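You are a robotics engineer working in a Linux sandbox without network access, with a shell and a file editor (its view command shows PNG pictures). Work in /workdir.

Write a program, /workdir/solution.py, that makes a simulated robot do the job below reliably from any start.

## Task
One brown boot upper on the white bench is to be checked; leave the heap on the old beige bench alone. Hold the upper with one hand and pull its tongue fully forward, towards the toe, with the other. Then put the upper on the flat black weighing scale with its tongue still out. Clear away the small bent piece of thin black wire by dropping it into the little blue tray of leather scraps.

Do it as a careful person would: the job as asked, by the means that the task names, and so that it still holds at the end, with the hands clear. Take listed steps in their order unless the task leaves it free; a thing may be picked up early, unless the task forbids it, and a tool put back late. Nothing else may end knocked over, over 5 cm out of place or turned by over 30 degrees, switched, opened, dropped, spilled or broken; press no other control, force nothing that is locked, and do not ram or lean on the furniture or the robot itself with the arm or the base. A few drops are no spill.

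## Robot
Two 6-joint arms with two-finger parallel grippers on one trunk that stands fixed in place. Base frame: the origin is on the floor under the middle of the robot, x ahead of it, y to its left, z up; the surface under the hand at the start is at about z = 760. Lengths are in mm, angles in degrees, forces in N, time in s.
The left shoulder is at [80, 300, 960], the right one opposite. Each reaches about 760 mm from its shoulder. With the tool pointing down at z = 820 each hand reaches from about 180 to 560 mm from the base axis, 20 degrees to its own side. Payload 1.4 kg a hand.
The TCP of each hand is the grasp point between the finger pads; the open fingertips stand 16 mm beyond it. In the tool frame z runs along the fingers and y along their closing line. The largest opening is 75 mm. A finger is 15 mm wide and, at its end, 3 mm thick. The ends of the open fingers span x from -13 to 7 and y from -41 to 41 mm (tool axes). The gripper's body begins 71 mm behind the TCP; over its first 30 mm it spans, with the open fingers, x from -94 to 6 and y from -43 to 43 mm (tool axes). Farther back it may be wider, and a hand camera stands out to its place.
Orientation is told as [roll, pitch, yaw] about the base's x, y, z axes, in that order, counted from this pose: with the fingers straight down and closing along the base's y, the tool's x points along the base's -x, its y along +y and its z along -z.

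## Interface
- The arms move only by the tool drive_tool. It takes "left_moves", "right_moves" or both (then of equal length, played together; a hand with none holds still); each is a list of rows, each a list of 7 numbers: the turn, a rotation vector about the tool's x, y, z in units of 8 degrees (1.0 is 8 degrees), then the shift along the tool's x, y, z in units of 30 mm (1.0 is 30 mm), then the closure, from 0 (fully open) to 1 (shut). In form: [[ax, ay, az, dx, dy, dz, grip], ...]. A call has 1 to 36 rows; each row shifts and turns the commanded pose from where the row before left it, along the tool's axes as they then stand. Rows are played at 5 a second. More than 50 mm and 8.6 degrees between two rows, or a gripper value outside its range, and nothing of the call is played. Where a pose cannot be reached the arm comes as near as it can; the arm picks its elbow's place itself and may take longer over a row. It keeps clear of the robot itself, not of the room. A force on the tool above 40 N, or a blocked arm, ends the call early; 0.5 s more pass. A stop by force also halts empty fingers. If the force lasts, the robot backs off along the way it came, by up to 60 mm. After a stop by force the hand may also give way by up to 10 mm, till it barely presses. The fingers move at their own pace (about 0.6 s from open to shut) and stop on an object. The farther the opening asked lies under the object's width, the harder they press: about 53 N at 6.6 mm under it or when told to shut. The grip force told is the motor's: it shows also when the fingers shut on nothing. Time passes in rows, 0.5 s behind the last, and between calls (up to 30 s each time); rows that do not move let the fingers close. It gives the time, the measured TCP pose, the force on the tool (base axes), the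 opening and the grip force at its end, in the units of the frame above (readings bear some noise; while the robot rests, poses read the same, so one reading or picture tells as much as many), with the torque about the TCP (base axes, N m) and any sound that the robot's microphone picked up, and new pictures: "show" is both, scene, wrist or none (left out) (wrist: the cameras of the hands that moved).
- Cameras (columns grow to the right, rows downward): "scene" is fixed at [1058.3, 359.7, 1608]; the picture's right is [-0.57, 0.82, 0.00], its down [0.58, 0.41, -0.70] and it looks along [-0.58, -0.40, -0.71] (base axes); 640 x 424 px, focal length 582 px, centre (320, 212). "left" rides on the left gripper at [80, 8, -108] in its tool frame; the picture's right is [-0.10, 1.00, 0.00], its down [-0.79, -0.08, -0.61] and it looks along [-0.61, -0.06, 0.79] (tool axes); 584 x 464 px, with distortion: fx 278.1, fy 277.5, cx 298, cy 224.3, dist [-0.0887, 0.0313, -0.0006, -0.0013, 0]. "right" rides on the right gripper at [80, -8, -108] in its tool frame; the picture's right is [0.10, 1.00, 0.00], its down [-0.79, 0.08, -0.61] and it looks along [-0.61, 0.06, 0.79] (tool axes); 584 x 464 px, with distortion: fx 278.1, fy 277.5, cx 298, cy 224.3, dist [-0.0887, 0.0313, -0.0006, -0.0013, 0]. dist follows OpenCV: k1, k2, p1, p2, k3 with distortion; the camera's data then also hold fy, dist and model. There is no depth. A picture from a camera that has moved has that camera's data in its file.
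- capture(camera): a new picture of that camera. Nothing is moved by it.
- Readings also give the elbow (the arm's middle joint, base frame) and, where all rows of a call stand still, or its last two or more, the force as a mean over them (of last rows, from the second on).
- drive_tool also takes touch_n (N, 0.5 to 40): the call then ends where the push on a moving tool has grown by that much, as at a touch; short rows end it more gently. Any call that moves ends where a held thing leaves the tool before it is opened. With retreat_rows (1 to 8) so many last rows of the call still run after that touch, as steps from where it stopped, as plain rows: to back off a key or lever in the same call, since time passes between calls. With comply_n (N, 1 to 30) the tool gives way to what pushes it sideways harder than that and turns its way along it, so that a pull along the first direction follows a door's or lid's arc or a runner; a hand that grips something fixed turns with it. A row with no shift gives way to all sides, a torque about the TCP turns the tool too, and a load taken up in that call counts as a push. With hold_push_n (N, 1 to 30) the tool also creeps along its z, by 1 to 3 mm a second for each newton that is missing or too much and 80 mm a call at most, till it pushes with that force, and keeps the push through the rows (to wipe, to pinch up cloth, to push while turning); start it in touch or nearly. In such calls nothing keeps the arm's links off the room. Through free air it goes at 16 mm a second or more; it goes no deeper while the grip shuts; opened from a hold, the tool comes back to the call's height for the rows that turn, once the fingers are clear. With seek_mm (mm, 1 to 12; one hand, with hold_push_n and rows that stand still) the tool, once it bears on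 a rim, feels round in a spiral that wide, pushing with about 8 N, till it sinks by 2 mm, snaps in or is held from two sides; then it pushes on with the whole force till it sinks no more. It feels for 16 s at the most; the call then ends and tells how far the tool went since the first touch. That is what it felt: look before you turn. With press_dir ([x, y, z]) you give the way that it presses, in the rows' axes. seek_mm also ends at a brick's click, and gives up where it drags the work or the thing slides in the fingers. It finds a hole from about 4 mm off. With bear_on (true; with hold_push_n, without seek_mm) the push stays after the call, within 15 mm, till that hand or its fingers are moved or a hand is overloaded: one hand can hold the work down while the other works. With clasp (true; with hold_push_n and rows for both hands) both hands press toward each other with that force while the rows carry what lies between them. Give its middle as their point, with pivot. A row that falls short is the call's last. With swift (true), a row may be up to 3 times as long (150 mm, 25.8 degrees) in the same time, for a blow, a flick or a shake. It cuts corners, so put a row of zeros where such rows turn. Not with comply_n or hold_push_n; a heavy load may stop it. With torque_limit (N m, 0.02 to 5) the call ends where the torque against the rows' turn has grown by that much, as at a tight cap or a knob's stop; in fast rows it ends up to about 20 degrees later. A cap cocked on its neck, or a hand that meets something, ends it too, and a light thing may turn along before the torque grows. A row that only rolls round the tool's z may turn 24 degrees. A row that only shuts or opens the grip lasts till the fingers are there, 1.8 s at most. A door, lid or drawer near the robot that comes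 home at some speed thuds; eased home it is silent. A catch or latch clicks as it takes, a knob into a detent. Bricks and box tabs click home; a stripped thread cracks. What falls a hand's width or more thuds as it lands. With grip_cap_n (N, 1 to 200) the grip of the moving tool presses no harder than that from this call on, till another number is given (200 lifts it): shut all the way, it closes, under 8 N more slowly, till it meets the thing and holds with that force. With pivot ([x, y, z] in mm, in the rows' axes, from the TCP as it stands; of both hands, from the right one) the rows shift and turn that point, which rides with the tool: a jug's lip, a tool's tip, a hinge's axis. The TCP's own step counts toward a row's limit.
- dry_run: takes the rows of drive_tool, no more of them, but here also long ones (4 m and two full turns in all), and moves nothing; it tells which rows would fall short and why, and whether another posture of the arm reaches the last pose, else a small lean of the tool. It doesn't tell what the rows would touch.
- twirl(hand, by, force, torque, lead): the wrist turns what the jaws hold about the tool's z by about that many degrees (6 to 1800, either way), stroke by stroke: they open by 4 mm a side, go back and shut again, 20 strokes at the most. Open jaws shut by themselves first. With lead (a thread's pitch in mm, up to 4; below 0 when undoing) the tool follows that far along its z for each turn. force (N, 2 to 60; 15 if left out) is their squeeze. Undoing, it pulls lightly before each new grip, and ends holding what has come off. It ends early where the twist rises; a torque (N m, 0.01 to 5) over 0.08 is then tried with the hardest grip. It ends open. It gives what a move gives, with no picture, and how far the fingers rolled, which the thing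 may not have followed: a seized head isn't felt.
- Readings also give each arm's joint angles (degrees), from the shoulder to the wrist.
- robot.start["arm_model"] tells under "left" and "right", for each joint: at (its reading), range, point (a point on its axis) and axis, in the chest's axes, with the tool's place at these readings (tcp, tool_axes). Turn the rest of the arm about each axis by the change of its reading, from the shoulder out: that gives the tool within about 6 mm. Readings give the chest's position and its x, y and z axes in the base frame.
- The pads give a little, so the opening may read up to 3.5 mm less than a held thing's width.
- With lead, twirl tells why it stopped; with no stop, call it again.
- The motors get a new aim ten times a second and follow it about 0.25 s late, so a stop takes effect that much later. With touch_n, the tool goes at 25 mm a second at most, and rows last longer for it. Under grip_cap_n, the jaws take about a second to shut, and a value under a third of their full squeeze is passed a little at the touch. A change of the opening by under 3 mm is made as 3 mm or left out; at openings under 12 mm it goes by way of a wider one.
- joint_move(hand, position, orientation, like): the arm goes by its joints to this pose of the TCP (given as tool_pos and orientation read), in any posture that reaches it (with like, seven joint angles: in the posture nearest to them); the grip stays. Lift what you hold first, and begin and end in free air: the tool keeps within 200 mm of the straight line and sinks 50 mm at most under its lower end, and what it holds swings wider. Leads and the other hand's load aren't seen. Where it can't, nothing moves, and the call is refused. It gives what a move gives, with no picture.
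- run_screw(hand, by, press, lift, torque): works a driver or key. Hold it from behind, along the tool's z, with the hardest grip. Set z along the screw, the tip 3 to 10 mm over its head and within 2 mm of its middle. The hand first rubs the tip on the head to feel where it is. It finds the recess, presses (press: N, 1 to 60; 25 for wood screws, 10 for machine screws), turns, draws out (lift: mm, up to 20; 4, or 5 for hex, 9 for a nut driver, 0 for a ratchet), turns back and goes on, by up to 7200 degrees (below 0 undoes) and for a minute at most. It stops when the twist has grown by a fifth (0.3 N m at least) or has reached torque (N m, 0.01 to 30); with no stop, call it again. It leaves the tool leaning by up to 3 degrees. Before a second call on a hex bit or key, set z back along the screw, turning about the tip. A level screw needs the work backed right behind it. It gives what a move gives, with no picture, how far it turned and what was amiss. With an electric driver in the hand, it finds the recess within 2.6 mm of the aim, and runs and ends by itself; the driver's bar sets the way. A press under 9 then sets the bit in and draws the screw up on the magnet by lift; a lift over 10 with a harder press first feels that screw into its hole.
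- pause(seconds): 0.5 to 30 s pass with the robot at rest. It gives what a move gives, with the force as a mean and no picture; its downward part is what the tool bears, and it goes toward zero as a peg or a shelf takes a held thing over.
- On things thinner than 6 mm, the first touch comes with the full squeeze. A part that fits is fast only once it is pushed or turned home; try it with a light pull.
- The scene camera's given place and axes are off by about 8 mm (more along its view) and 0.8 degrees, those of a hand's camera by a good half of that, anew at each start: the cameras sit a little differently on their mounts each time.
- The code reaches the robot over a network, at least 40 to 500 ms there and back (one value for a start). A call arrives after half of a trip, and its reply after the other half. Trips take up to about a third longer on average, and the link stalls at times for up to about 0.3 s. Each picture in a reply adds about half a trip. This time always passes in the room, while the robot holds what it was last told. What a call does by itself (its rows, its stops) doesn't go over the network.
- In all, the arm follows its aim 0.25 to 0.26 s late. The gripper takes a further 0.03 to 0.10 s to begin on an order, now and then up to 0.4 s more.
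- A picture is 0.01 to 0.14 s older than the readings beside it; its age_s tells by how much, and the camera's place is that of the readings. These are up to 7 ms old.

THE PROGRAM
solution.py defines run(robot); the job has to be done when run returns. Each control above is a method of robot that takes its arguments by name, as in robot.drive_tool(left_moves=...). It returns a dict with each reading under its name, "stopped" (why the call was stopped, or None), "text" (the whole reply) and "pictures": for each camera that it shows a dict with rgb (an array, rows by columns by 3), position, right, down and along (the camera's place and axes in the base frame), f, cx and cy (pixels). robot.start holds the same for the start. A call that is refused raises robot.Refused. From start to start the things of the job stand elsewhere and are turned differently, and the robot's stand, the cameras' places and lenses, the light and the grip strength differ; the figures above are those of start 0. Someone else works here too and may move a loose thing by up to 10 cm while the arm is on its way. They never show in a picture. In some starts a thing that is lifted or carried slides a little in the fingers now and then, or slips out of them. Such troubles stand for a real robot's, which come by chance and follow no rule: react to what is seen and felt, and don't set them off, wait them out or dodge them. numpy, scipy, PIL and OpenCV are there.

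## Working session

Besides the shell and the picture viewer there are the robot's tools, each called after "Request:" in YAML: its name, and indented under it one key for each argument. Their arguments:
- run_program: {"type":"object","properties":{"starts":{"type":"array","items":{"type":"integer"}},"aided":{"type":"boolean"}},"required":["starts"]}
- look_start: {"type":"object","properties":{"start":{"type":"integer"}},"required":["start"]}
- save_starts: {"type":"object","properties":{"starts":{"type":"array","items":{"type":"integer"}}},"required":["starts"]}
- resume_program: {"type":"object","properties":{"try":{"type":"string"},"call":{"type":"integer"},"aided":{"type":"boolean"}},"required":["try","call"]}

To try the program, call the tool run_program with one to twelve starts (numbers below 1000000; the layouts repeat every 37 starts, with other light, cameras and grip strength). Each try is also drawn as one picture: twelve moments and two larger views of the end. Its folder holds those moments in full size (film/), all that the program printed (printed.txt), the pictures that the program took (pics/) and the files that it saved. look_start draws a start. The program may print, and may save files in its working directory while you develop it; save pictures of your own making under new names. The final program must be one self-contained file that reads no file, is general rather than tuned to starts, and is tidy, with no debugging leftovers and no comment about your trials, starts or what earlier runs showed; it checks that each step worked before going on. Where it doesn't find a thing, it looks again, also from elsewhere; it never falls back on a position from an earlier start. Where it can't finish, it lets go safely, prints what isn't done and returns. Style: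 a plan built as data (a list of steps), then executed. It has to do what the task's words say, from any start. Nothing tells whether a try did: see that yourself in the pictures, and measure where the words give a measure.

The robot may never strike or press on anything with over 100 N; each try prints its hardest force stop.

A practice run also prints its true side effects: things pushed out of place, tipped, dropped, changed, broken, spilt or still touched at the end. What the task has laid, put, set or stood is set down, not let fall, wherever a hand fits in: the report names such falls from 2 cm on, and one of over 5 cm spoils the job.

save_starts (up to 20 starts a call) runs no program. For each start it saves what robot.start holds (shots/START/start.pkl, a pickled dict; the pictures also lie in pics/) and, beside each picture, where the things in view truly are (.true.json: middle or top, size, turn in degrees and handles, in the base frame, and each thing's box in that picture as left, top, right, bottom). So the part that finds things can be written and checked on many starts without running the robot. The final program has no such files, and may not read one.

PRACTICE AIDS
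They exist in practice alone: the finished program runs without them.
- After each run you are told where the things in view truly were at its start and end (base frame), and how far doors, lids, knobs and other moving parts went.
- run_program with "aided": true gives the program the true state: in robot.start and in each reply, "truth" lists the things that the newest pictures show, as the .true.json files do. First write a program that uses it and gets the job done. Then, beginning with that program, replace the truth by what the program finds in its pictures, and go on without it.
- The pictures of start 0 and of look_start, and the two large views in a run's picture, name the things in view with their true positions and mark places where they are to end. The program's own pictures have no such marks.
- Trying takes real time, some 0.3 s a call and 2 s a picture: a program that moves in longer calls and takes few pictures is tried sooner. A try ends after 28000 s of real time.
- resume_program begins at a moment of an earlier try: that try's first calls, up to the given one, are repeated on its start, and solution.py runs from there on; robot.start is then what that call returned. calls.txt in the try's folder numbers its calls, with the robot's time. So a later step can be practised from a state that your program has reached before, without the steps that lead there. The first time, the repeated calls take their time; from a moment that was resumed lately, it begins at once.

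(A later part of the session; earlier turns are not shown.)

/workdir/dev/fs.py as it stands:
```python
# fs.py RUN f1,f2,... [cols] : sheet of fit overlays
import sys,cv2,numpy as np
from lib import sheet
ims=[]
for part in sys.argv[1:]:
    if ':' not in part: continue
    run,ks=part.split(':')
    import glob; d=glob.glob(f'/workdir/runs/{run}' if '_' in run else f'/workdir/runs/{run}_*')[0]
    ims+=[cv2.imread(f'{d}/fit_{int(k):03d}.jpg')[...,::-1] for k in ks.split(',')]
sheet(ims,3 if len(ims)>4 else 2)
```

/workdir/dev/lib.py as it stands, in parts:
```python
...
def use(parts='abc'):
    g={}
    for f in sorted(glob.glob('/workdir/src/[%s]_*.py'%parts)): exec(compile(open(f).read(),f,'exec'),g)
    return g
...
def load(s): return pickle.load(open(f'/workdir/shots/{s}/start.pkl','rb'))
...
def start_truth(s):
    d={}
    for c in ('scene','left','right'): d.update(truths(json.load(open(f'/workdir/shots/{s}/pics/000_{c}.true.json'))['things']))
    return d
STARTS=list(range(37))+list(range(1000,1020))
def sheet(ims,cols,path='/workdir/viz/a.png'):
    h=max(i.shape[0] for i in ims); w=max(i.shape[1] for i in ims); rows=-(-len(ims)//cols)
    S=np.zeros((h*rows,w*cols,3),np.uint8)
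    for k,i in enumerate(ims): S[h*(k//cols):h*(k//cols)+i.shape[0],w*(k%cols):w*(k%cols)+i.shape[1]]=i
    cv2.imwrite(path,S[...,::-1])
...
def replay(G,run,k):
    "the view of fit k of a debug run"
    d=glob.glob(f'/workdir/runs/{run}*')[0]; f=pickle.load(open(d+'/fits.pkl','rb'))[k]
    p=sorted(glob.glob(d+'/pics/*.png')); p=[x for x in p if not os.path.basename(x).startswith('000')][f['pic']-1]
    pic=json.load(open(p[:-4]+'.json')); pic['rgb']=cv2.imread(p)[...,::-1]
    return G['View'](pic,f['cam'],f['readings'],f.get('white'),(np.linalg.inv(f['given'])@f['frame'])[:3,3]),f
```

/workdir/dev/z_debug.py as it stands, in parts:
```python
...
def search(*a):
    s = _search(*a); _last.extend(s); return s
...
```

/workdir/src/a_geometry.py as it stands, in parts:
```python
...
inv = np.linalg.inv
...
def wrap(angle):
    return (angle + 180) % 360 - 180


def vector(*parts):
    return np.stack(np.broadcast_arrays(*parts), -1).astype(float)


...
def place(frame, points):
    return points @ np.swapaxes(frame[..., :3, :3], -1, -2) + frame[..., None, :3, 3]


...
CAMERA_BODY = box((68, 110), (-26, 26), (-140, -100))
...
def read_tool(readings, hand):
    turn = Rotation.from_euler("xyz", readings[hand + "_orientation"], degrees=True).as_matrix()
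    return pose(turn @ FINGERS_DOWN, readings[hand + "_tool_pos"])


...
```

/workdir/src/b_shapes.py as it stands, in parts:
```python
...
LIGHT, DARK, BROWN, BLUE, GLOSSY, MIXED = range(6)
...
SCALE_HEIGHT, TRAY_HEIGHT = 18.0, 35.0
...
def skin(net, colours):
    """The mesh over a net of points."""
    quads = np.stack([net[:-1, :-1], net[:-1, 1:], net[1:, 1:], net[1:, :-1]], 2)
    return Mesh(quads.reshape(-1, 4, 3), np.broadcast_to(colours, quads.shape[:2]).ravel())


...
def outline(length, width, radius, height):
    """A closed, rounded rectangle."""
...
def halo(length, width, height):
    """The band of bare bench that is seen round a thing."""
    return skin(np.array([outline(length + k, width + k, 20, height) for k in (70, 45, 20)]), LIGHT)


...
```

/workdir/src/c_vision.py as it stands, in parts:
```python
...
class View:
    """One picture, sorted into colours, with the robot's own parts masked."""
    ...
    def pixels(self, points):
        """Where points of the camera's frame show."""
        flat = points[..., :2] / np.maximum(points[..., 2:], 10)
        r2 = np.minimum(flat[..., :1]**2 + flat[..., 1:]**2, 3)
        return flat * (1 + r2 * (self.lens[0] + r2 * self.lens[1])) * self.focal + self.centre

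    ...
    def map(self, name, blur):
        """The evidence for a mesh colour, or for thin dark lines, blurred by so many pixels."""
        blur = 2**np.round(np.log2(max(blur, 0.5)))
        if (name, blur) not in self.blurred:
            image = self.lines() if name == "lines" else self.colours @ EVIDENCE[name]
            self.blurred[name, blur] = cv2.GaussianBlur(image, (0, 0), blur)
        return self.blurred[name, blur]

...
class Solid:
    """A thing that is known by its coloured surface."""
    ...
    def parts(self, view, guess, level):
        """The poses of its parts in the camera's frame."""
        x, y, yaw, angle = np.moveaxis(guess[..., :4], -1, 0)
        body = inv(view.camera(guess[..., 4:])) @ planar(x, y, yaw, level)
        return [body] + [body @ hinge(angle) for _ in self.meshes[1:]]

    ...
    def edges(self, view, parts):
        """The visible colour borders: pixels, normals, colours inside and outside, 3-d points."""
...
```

View /workdir/viz/a.png

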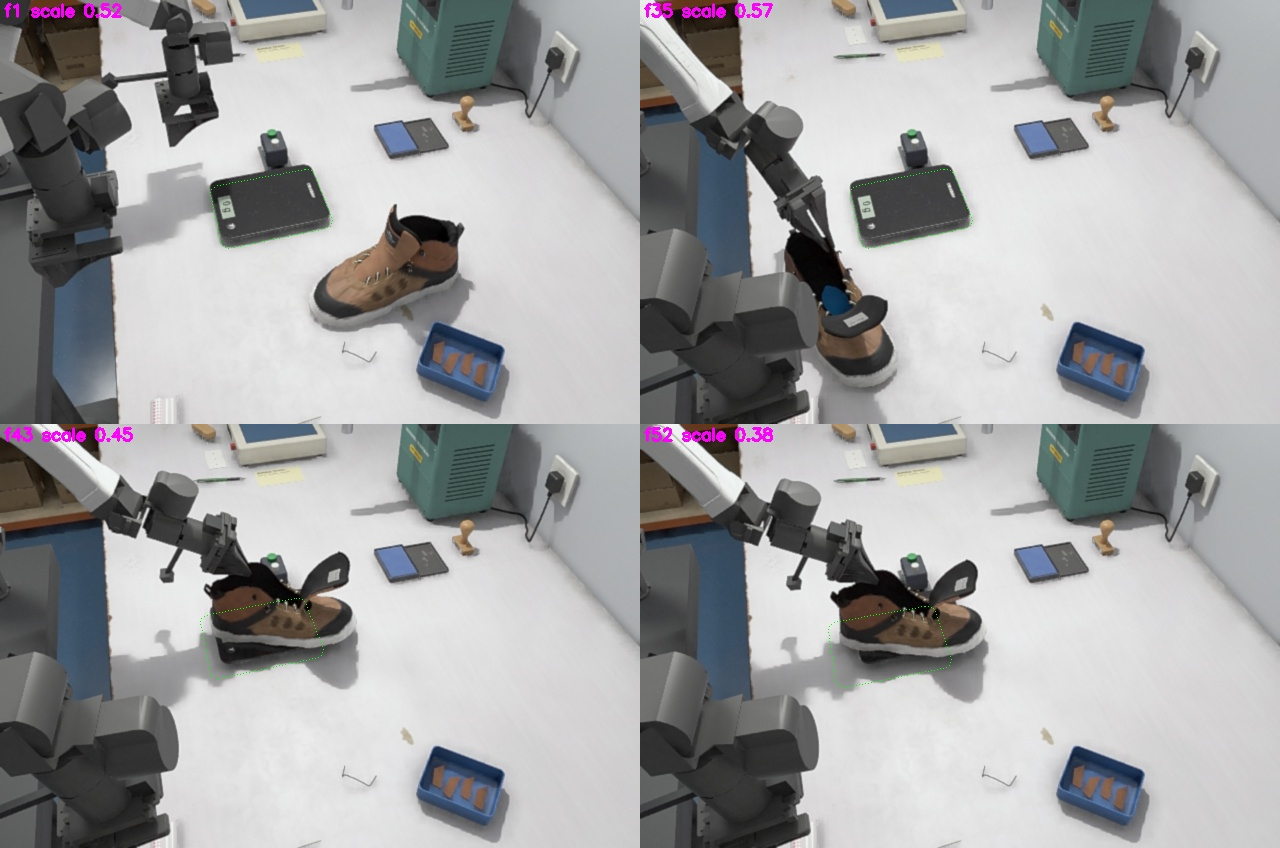

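```bash
cd /workdir/dev; export OMP_NUM_THREADS=1 OPENBLAS_NUM_THREADS=1; nproc; python3 - <<'E'
from lib import *
print(json.dumps([t for t in json.load(open('/workdir/shots/3/pics/000_scene.true.json'))['things'] if 'scale' in t['name'] or 'tare' in t['name']]))
G=use('abc')
ims=[]
for run,k in (('022_start3',1),('022_start12',1),('022_start33',1),('022_start34',1),('022_start12',4),('022_start33',4)):
    v,f=replay(G,run,k)
    th=G['SHAPES']['scale'][0]
    P=th.edges(v,th.parts(v,f['guess'],760.))[0]
    c=P.mean(0).astype(int); R=80 if f['cam']=='scene' else 160; Z=4 if f['cam']=='scene' else 2
    im=(255*np.clip(v.rgb/1.15,0,1)**.6).astype(np.uint8)
    M=np.array([[Z,0,-Z*(c[0]-R)+ (Z-1)/2],[0,Z,-Z*(c[1]-R*.7)+(Z-1)/2]],float)
    im=cv2.warpAffine(im,M,(640,448),flags=cv2.INTER_CUBIC)
    for p in P: cv2.circle(im,tuple((M@[*p,1]).round().astype(int).tolist()),1,(0,255,0),-1)
    ims.append(im)
sheet(ims,3)
E
```

```text
1
[{"name": "kitchen scale pan", "top": [584.0, 160.0, 778.0], "size": [146.0, 140.0], "yaw": -90.0}, {"name": "kitchen scale tare button", "centre": [480.0, 105.0, 779.0], "handles": [[480.0, 105.0, 781.0]], "moves": "slides", "axis": [0.0, 0.0, -1.0], "now": -0.0, "shut_open": [0.0, 2.0], "box": [226, 223, 236, 230]}, {"name": "kitchen scale", "centre": [566.0, 160.0, 769.0], "size": [170.0, 220.0, 18.0], "yaw": -90.0, "tilt": 0, "foot_top_z": [760.0, 778.0], "box": [210, 164, 330, 240]}]
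```

View /workdir/viz/a.png

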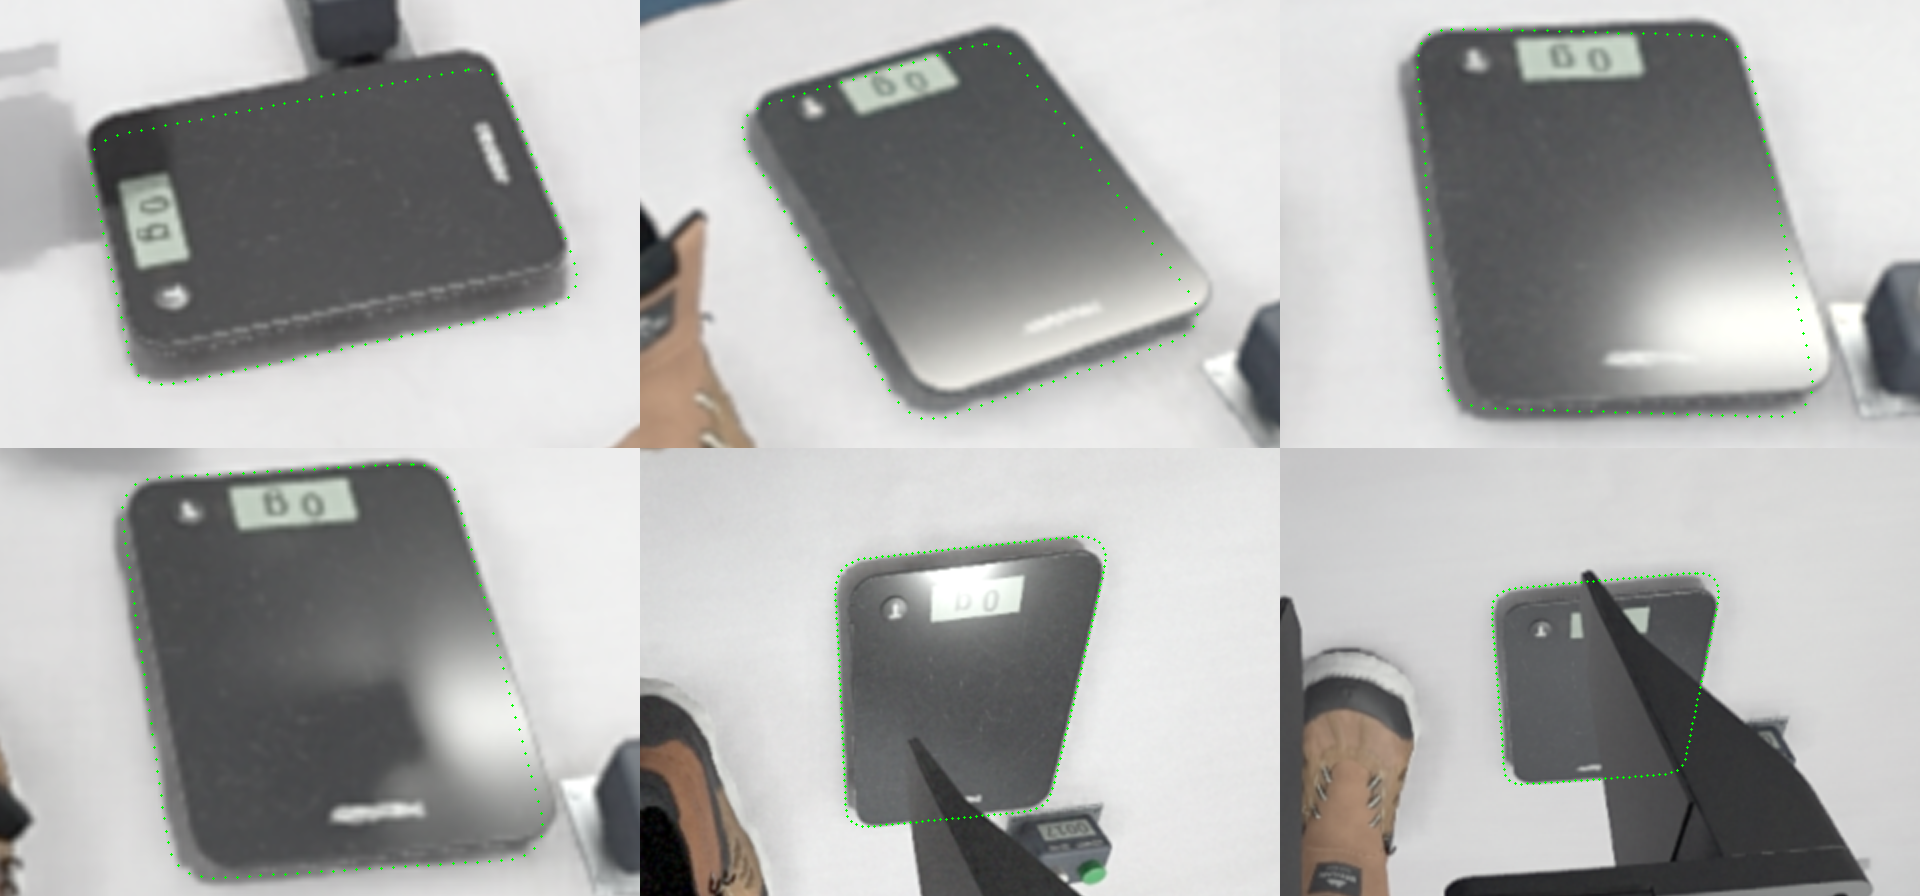

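```bash
cd /workdir/dev; export OMP_NUM_THREADS=1 OPENBLAS_NUM_THREADS=1; cat > t_scale.py <<'E'
from lib import *
G=use('abc'); globals().update(G)
def mesh(L,W):
    top = [outline(220 * k, 170 * k, 16 * k, SCALE_HEIGHT) for k in np.linspace(1, 0, 8)]
    foot = [outline(L, W, 16, 1), outline(220, 170, 16, 13)]
    return skin(np.array(foot + top), GLOSSY)
def mesh2(L,W):
    top = [outline(L * k, W * k, 16 * k, SCALE_HEIGHT) for k in np.linspace(1, 0, 8)]
    foot = [outline(L-30, W-25, 14, 1), outline(L-30, W-25, 14, 12), outline(L, W, 16, 13)]
    return skin(np.array(foot + top), GLOSSY)
V={'old':G['SHAPES']['scale'][0]}
for L,W in ((222,178),(224,182),(226,186)): V[f'big{L}x{W}']=Solid([mesh2(L,W)],GLOSSY,18.,180,halo(L,W,18))
V['skirt']=Solid([mesh(220,180)],GLOSSY,18.,180,halo(220,180,18))
R={k:[] for k in V}; ch=np.random.default_rng(0); F=.01
for s in STARTS:
    st=load(s); T=start_truth(s); v=View(st['pictures']['scene'],'scene',st)
    pr=np.r_[T['boot'],0,np.zeros(6)]
    b=max(search(v,'boot',760.,pr,np.array([60,60,15,8,F,F,10,F,F,F]),False,ch),key=lambda s:s.quality)
    off=b.guess[:2]-T['boot'][:2]
    for k,th in V.items():
        G['SHAPES']['scale']=[th]
        pr=np.r_[600,0,0,0,b.guess[4:]]
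        sc=max(search(v,'scale',760.,pr,np.array([1e3,1e3,1e4,8,F,F,F,F,F,F]),True,ch),key=lambda s:s.quality)
        R[k].append([s,sc.quality,*(sc.guess[:2]-T['scale'][:2]-off),wrap(2*sc.guess[2])/2])
for k,r in R.items():
    r=np.array(r); ok=np.abs(r[:,2:4]).max(1)<40
    print(k,'found',ok.sum(),'q pct',np.percentile(r[ok,1],[0,10,25,50,90]).round(2).tolist(),'false q',r[~ok,1].round(2).tolist(),'mean',r[ok,2:].mean(0),'sd',r[ok,2:].std(0),'max',abs(r[ok,2:]).max(0))
E
time python3 t_scale.py
```

```text
old found 57 q pct [0.33, 0.44, 0.46, 0.56, 0.72] false q [] mean [ 2.9 -4.4  1.2] sd [ 5.1  6.5 11.9] max [27.6 19.9 89.4]
big222x178 found 57 q pct [0.43, 0.45, 0.53, 0.61, 0.76] false q [] mean [ 2.6 -4.9  0.1] sd [3.6 4.7 1.2] max [11.5 15.6  4.8]
big224x182 found 57 q pct [0.44, 0.54, 0.6, 0.63, 0.73] false q [] mean [ 2.5 -4.8  0. ] sd [3.4 4.9 1. ] max [ 9.1 13.9  3.1]
big226x186 found 57 q pct [0.43, 0.54, 0.57, 0.61, 0.68] false q [] mean [ 2.1 -3.5 -0. ] sd [3.5 6.3 0.6] max [ 8.3 15.   1.5]
skirt found 57 q pct [0.48, 0.56, 0.64, 0.71, 0.8] false q [] mean [ 0.1 -0.9 -0. ] sd [3.  3.3 0.6] max [ 9.2 13.8  1.5]
real	4m46.022s
user	3m15.226s
sys	1m39.120s
```

```bash
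cd /workdir; sed -n 1,200p runs/022_start12/log.txt | cut -c1-150 | head -150
```

```text
survey
  f0 boot/scene q0.83 [503 21 5 -2] b[-2.8 -0.0 -0.0]  T[494 14 5 -0] z0 tilt0 
  f1 scale/scene q0.46 NO [414 245 180 -0] b[-2.8 -0.0 -0.0]  T[400 246 769 -90] 
  f2 tray/scene q0.79 [558 -184 -175 -0] b[-2.8 -0.0 0.0]  T[551 -189 777 -175] 
  f3 wire/scene q1.00 [422 -154 -57 1] b[-2.8 -0.0 0.0]  T[410 -160 774 -58] 
  f4 scale/left q0.81 [379 233 181 0] b[-4.2 -0.3 -0.5]  T[400 246 769 -90] [1 -4 0]
   c3 t7 n8 r[294 -162 1034][0 -0 0] F[-0 0 0] w75.1 m-0   
   c4 t10 n13 r[280 -338 1010][-0 -10 -0] F[4 0 2] w75.1 m14   
   c5 t11 n9 l[261 118 1034][-0 -1 0] F[2 -2 2] w75.1 m0   
   c6 t15 n15 l[281 341 1017][0 -9 0] F[0 -2 -0] w75.1 m12   
hold_upper
take_upper left [-72 32 115] z[0.84 0.13 -0.52]
   c8 t19 n14 l[334 26 984][10 -58 0] F[0 4 0] w75.1 m33   
   c9 t20 n1 l[336 26 978][12 -58 -1] F[-0 1 3] w75.1 m32   
   c10 t21 n3 l[337 26 978][12 -58 -1] F[0 1 -0] w40.0 m32 {'grip_cap_n': 200}  
  f5 boot/left q0.79 [495 16 5 1] b[4.8 2.2 -1.9]  T[494 14 5 -0] z0 tilt0 
  f6 boot/scene q0.83 [503 21 5 -2] b[-2.8 -0.0 0.0]  T[494 14 5 -0] z0 tilt0 
   c13 t25 n5 l[360 26 913][7 -57 4] F[-2 -2 2] w40.0 m35   
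  f7 boot/left q0.62 [496 16 5 1] b[5.6 2.0 -1.2]  T[494 14 5 -0] z0 tilt0 
   c15 t28 n6 l[420 42 868][8 -57 4] F[-0 -1 3] w40.0 m40   
  f8 boot/left q0.42 [497 15 5 3] b[5.6 3.0 0.2]  T[494 14 5 -0] z0 tilt0 
shut_on boot left
   c17 t31 n3 l[420 43 868][8 -57 4] F[-1 -0 1] w9.0 m40 {'grip_cap_n': 200}  
  f9 boot/scene q0.85 [495 14 1 2] b[-11.3 -1.0 1.0] h5 T[493 14 2 -0] z0 tilt0 
present_tongue
carry_upper [400 20 -10 26]
   c19 t33 n2 l[419 47 875][8 -54 3] F[1 -1 -4] w9.0 m42   
  f10 boot/scene q0.85 [492 17 1 2] b[-3.1 -1.0 -0.8] h10 T[489 17 1 -0] z-3 tilt2 
   c21 t35 n2 l[416 48 882][9 -53 3] F[2 -6 -5] w9.0 m40   
  f11 boot/scene q0.86 [488 18 1 3] b[-2.6 -1.4 -1.7] h15 T[486 18 2 -0] z-1 tilt4 
   c23 t37 n1 l[420 46 888][7 -54 5] F[2 -3 -3] w9.0 m40   
   c24 t38 n4 l[405 50 894][6 -55 4] F[6 -6 -3] w9.0 m42   
  f12 boot/scene q0.87 [480 19 -1 2] b[-3.9 0.1 -0.4] h31 T[476 20 0 -0] z18 tilt2 
   c26 t40 n4 l[384 44 900][0 -58 6] F[3 -4 -3] w5.2 m42   
  f13 boot/scene q0.85 [461 21 7 3] b[21.9 -3.5 0.2] h18 T[451 26 9 -0] z0 tilt2 
   c28 t44 n8 l[354 69 903][-4 -58 -4] F[4 -2 -1] w4.9 m34   
  f14 boot/scene q0.84 [422 37 -3 3] b[8.0 -3.5 1.5] h12 T[416 38 -2 -0] z-1 tilt3 
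   c30 t46 n2 l[355 63 910][-9 -56 -5] F[-2 0 -4] w4.6 m35   
  f15 boot/scene q0.80 [421 33 -3 3] b[3.2 -6.6 1.6] h13 T[416 33 -3 -0] z0 tilt7 
   c32 t48 n3 l[361 63 915][-19 -53 -1] F[2 -3 -1] w4.3 m34   
   c33 t49 n4 l[343 68 917][-20 -55 -2] F[3 -5 -2] w4.1 m29   
  f16 boot/scene q0.80 [404 32 -8 3] b[5.6 -6.2 0.4] h15 T[399 33 -8 -0] z-4 tilt7 
   c35 t51 n3 l[338 65 920][-29 -54 2] F[-1 -2 -2] w4.1 m26   
  f17 boot/scene q0.77 [391 21 -12 3] b[3.6 -4.3 -1.2] h17 T[386 21 -12 -0] z-7 tilt7 
   c37 t53 n2 l[343 68 923][-36 -55 10] F[2 -3 -2] w4.1 m24   
   c38 t54 n2 l[343 67 918][-38 -55 11] F[-1 0 2] w4.1 m22   
   c39 t55 n1 l[348 64 924][-41 -56 14] F[-2 2 2] w0.0 m22   
   c40 t55 n2 l[348 64 924][-41 -56 14] F[-2 1 2] w0.0 m22  stopped in row 1 (left hand): the held thing left the tool; the commanded pose is now the 
!! Setback a move was stopped (stopped in row 1 (left hand): the held thing left the tool; the commanded pose is now the measured one)
recover
let_go
   c41 t57 n3 l[348 64 923][-40 -56 14] F[-0 -0 -0] w40.0 m22 {'grip_cap_n': 200}  
   c42 t60 n8 l[263 114 972][-41 -56 14] F[3 -1 1] w40.0 m17   
   c43 t63 n14 l[278 340 1005][-3 -10 1] F[-2 -2 -3] w40.0 m14   
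   c44 t64 n1 l[278 340 1004][-3 -10 1] F[-2 -0 -2] w40.0 m14   
  f18 boot/scene q0.79 [386 23 -10 -3] b[-2.8 -0.0 0.0]  T[386 22 -10 -0] z0 tilt0 
  f19 tray/scene q0.79 [550 -190 -175 -0] b[-2.8 -0.0 0.0]  T[551 -189 777 -175] 
  f20 wire/scene q1.00 [414 -159 -58 -0] b[-2.8 0.0 0.0]  T[410 -160 774 -58] 
hold_upper
take_upper left [-72 32 115] z[0.84 0.13 -0.52]
   c46 t70 n13 l[227 70 972][4 -59 -9] F[2 1 1] w40.0 m32   
   c47 t70 n1 l[227 69 969][5 -59 -10] F[2 1 0] w40.0 m32   
   c48 t72 n3 l[227 69 969][5 -59 -10] F[2 2 0] w40.0 m32 {'grip_cap_n': 200}  
  f21 boot/left q0.80 [382 24 -9 -0] b[8.4 1.9 -0.6]  T[386 22 -10 -0] z0 tilt0 
  f22 boot/scene q0.78 [386 23 -10 -3] b[-2.8 0.0 0.0]  T[386 22 -10 -0] z0 tilt0 
   c51 t76 n5 l[255 66 907][7 -59 -10] F[-2 2 3] w40.0 m34   
  f23 boot/left q0.58 [385 24 -8 -0] b[6.7 1.8 -1.0]  T[386 22 -10 -0] z0 tilt0 
   c53 t78 n6 l[293 66 884][8 -58 -10] F[-2 -0 3] w40.0 m33   
   c54 t79 n3 l[293 66 884][8 -58 -10] F[-2 -1 2] w40.0 m33   
!! Setback the left hand did not get to its place
recover
   c55 t81 n10 l[198 69 961][10 -56 -12] F[2 1 -3] w40.0 m31   
   c56 t85 n13 l[282 340 1007][-2 -10 0] F[4 1 3] w40.0 m14   
   c57 t85 n1 l[280 340 1003][-2 -9 0] F[1 0 1] w40.0 m14   
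  f24 boot/scene q0.74 [382 24 -10 -4] b[-2.8 0.0 0.0]  T[386 22 -10 -0] z0 tilt0 
  f25 tray/scene q0.79 [546 -189 -175 -0] b[-2.8 0.0 0.0]  T[551 -189 777 -175] 
  f26 wire/scene q1.00 [410 -158 -57 1] b[-2.8 -0.0 0.0]  T[410 -160 774 -58] 
hold_upper
take_upper left [-72 32 115] z[0.88 0.13 -0.46]
   c59 t91 n14 l[216 71 969][8 -61 -13] F[2 2 0] w40.0 m29   
   c60 t92 n1 l[218 71 966][8 -61 -13] F[-2 -3 1] w40.0 m28   
   c61 t94 n3 l[218 71 965][8 -61 -13] F[-1 -1 0] w40.0 m29 {'grip_cap_n': 200}  
  f27 boot/left q0.75 [385 25 -9 1] b[7.7 1.5 -1.4]  T[386 22 -10 -0] z0 tilt0 
  f28 boot/scene q0.79 [382 24 -10 -4] b[-2.8 -0.0 0.0]  T[386 22 -10 -0] z0 tilt0 
   c64 t97 n5 l[256 69 905][9 -62 -11] F[-2 -0 2] w40.0 m30   
  f29 boot/left q0.56 [386 22 -9 1] b[7.0 1.8 -1.5]  T[386 22 -10 -0] z0 tilt0 
   c66 t99 n5 l[272 68 895][9 -62 -12] F[-1 -0 2] w40.0 m31   
   c67 t100 n4 l[272 68 895][9 -62 -12] F[-1 -1 2] w40.0 m31   
!! Setback the left hand did not get to its place
recover
   c68 t102 n10 l[174 74 965][10 -60 -12] F[2 2 -2] w40.0 m24   
   c69 t106 n16 l[280 336 1005][-2 -9 1] F[3 0 2] w40.0 m14   
   c70 t107 n1 l[280 340 1004][-2 -9 0] F[2 -2 3] w40.0 m14   
  f30 boot/scene q0.78 [385 25 -10 -3] b[-2.8 -0.0 0.0]  T[386 22 -10 -0] z0 tilt0 
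  f31 tray/scene q0.79 [549 -187 -175 -0] b[-2.8 -0.0 0.0]  T[551 -189 777 -175] 
  f32 wire/scene q1.00 [413 -157 -57 0] b[-2.8 -0.0 0.0]  T[410 -160 774 -58] 
hold_upper
take_upper left [-72 32 115] z[0.81 0.13 -0.58]
   c72 t113 n13 l[230 73 969][6 -52 -10] F[2 -1 0] w40.0 m39   
   c73 t114 n1 l[230 70 969][6 -53 -10] F[-0 2 1] w40.0 m38   
   c74 t115 n3 l[230 70 969][6 -53 -10] F[-0 1 1] w40.0 m38 {'grip_cap_n': 200}  
  f33 boot/left q0.75 [384 24 -9 1] b[7.5 1.9 -1.4]  T[386 22 -10 -0] z0 tilt0 
  f34 boot/scene q0.79 [385 25 -10 -4] b[-2.8 -0.0 0.0]  T[386 22 -10 -0] z0 tilt0 
   c77 t118 n5 l[257 67 913][7 -54 -10] F[-1 0 2] w40.0 m39   
  f35 boot/left q0.64 [385 24 -9 -0] b[6.4 2.4 -1.3]  T[386 22 -10 -0] z0 tilt0 
   c79 t121 n6 l[314 66 871][6 -53 -9] F[-0 -0 2] w40.0 m36   
   c80 t122 n1 l[314 66 871][6 -53 -9] F[-1 -1 2] w40.0 m36   
   c81 t123 n1 l[314 66 871][6 -53 -9] F[-2 -0 2] w40.0 m36   
   c82 t124 n1 l[314 66 871][6 -53 -9] F[-1 -1 1] w40.0 m36   
   c83 t124 n1 l[314 66 871][6 -53 -9] F[-0 0 1] w40.0 m36   
  f36 boot/left q0.48 [386 22 -10 1] b[6.2 2.6 -1.0]  T[386 22 -10 -0] z0 tilt0 
shut_on boot left
   c85 t128 n3 l[315 68 871][7 -53 -9] F[-1 -1 3] w9.6 m36 {'grip_cap_n': 200}  
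  f37 boot/scene q0.81 [385 24 -12 1] b[-4.2 -0.5 1.1] h2 T[385 23 -12 -0] z0 tilt0 
pull_tongue
   c87 t133 n16 r[330 -85 980][5 -78 58] F[1 -2 3] w75.1 m20   
   c88 t134 n1 r[327 -84 973][6 -78 57] F[1 0 3] w75.1 m19   
   c89 t135 n3 r[327 -84 972][6 -78 57] F[2 -1 0] w60.0 m18 {'grip_cap_n': 200}  
  f38 boot/right q0.17 NO [395 43 -7 4] b[13.5 0.4 -1.1]  T[385 23 -12 -0] z0 tilt0 [2 1 10]
!! Setback the right hand does not see the tongue where it was
recover
   c91 t141 n16 r[280 -339 1009][0 -10 0] F[-4 3 -5] w60.0 m14   
   c92 t141 n1 r[281 -340 1010][0 -10 0] F[-1 2 -3] w60.0 m14   
   c93 t142 n8 l[315 70 870][7 -53 -9] F[-1 -0 3] w9.6 m36 {'hold_push_n': 3}  
let_go
   c94 t144 n3 l[314 69 870][7 -53 -9] F[-1 -1 1] w39.4 m36 {'grip_cap_n': 200}  
   c95 t147 n11 l[224 69 962][7 -52 -10] F[1 -1 -4] w39.4 m38   
   c96 t150 n13 l[280 338 1007][-3 -10 1] F[1 -0 1] w39.4 m14   
   c97 t151 n1 l[279 339 1004][-3 -9 0] F[-2 0 -1] w39.4 m14   
  f39 boot/scene q0.76 [383 25 -12 -3] b[-2.8 -0.0 0.0]  T[385 23 -12 -0] z0 tilt0 
  f40 tray/scene q0.79 [548 -189 5 -0] b[-2.8 -0.0 0.0]  T[551 -189 777 -175] 
  f41 wire/scene q1.00 [412 -158 -57 -0] b[-2.8 -0.0 0.0]  T[410 -160 774 -58] 
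hold_upper
take_upper left [-72 32 115] z[0.84 0.13 -0.52]
   c99 t157 n13 l[224 79 968][6 -57 -12] F[2 -0 0] w39.4 m35   
   c100 t158 n1 l[225 79 967][6 -57 -12] F[2 3 -1] w39.4 m35   
   c101 t159 n3 l[225 79 967][6 -57 -12] F[2 3 -1] w39.4 m35 {'grip_cap_n': 200}  
  f42 boot/left q0.73 [382 25 -12 0] b[8.2 2.1 -1.0]  T[385 23 -12 -0] z0 tilt0 
  f43 boot/scene q0.77 [383 25 -12 -3] b[-2.8 -0.0 0.0]  T[385 23 -12 -0] z0 tilt0 
   c104 t163 n5 l[256 71 911][6 -59 -11] F[-2 -0 4] w39.4 m32   
   c105 t164 n1 l[255 76 905][8 -58 -13] F[-2 -1 1] w39.4 m31   
  f44 boot/left q0.62 [384 24 -12 1] b[6.5 1.8 -1.6]  T[385 23 -12 -0] z0 tilt0 
   c107 t166 n5 l[296 73 879][8 -57 -13] F[-2 -0 2] w39.4 m30   
   c108 t167 n2 l[296 73 879][8 -57 -13] F[-2 0 0] w39.4 m30   
!! Setback the left hand did not get to its place
recover
   c109 t170 n10 l[203 78 962][9 -56 -14] F[2 0 -4] w39.4 m33   
   c110 t173 n13 l[283 340 1007][-2 -10 0] F[1 -1 2] w39.4 m14   
   c111 t174 n1 l[280 340 1004][-2 -8 0] F[1 0 1] w39.4 m14   
  f45 boot/scene q0.78 [382 25 -12 -3] b[-2.8 -0.0 0.0]  T[385 23 -12 -0] z0 tilt0 
```

```bash
cd /workdir/dev; grep -h -B4 "does not see" ../runs/022_start33/log.txt | cut -c1-150; grep -h -A4 "^pull_tongue" ../runs/022_start*/log.txt | grep "  f" | cut -c1-140; K=$(grep -B1 "does not see" ../runs/022_start33/log.txt | head -1 | sed 's/ *f\([0-9]*\).*/\1/'); python3 fs.py 022_start12:38,37,22 022_start33:$K
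```

```text
   c76 t135 n16 r[323 -80 968][20 -58 26] F[2 -0 1] w40.3 m31   
   c77 t136 n1 r[323 -79 968][20 -59 26] F[2 0 1] w40.3 m30   
   c78 t138 n3 r[323 -79 968][21 -59 26] F[2 0 2] w60.4 m30 {'grip_cap_n': 200}  
  f29 boot/right q0.44 NO [381 -30 -24 2] b[20.9 2.1 -7.3]  T[393 8 -31 6] z0 tilt0 
!! Setback the right hand does not see the tongue where it was
  f38 boot/right q0.17 NO [395 43 -7 4] b[13.5 0.4 -1.1]  T[385 23 -12 -0] z0 tilt0 [2 1 10]
  f59 boot/right q0.48 [384 -3 -18 0] b[20.4 -2.3 -3.2]  T[384 25 -14 -0] z0 tilt0 
  f29 boot/right q0.69 [407 -83 -73 9] b[-0.3 0.0 -0.1]  T[396 -73 -70 8] z0 tilt0 
  f29 boot/right q0.44 NO [381 -30 -24 2] b[20.9 2.1 -7.3]  T[393 8 -31 6] z0 tilt0 
  f38 boot/right q0.61 [415 2 -30 5] b[35.8 4.2 -8.2]  T[396 14 -31 6] z0 tilt0 
  f78 boot/right q0.63 [394 20 -34 4] b[-4.4 -4.8 -1.6]  T[395 17 -31 2] z0 tilt0 
```

View /workdir/viz/a.png

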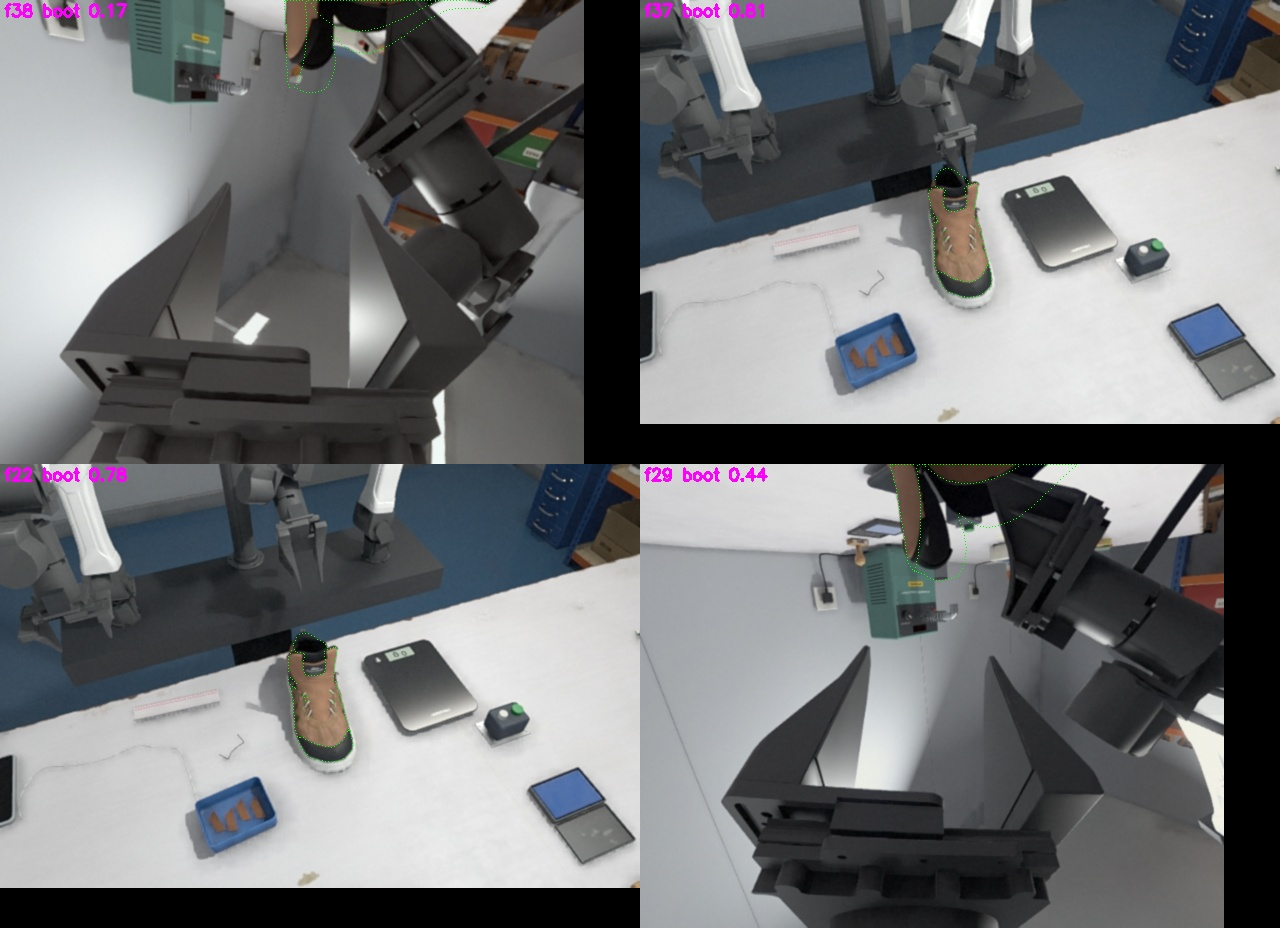

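```bash
cd /workdir/dev; export OMP_NUM_THREADS=1 OPENBLAS_NUM_THREADS=1; python3 - <<'E'
from lib import *
G=use('abc'); globals().update(G)
def T(p,o): return read_tool({'left_orientation':o,'left_tool_pos':p},'left')
for p,o in (([293,66,884],[8,-58,-10]),([272,68,895],[9,-62,-12]),([314,66,871],[6,-53,-9]),([296,73,879],[8,-57,-13])):
    c=place(T(p,o),CAMERA_BODY); print('blocked',c.mean(0),'low',c[np.argmin(c[:,2])],'near',c[np.argmin(c[:,0])])
import re
A=[]
for f in glob.glob('/workdir/runs/*/log.txt'):
    for m in re.finditer(r' ([lr])\[(-?\d+) (-?\d+) (-?\d+)\]\[(-?\d+) (-?\d+) (-?\d+)\]',open(f).read()):
        v=list(map(float,m.groups()[1:])); A.append(place(T(v[:3],v[3:]),CAMERA_BODY).mean(0))
A=np.array(A); print(len(A))
for x in range(60,260,15):
    s=(A[:,0]>=x)&(A[:,0]<x+15)
    if s.any(): print(x,s.sum(),np.sort(A[s,2])[:6].round())
# the beam's front top edge from two scene pictures
for s in (12,33,34,0):
    st=load(s); v=View(st['pictures']['scene'],'scene',st); im=st['pictures']['scene']['rgb'].copy()
    for x,z,c in ((120,820,(255,0,0)),(160,820,(0,255,0)),(160,780,(0,255,255))):
        P=v.pixels(place(inv(v.frame),vector(x,np.linspace(-400,400,80),z)))
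        for p in P.round().astype(int): cv2.circle(im,tuple(p.tolist()),0,c,-1)
    A=[im] if s==12 else A+[im]
sheet(A,2)
E
```

```text
blocked [144.4  75.2 871.5] low [149.   51.1 841.3] near [115.   51.5 862.3]
blocked [124.9  80.1 872.1] low [131.1  55.7 842.3] near [ 95.7  56.8 860.9]
blocked [165.   76.9 871.7] low [166.6  52.6 841.4] near [134.6  53.4 865.3]
blocked [147.9  90.1 869.1] low [150.7  65.8 838.7] near [117.1  67.9 860.3]
1260
60 6 [945. 946. 949. 950. 950. 954.]
75 13 [954. 954. 957. 957. 957. 958.]
90 1 [990.]
105 19 [878. 880. 882. 892. 892. 896.]
120 25 [871. 871. 871. 871. 871. 871.]
135 13 [869. 869. 871. 871. 895. 902.]
150 59 [871. 871. 871. 871. 871. 871.]
165 148 [844. 871. 872. 888. 890. 891.]
180 36 [854. 854. 919. 921. 932. 950.]
195 46 [820. 821. 821. 821. 821. 856.]
210 49 [819. 829. 841. 859. 860. 860.]
225 32 [861. 865. 875. 875. 881. 882.]
240 22 [791. 818. 865. 881. 882. 883.]
255 32 [797. 838. 853. 857. 860. 875.]
```

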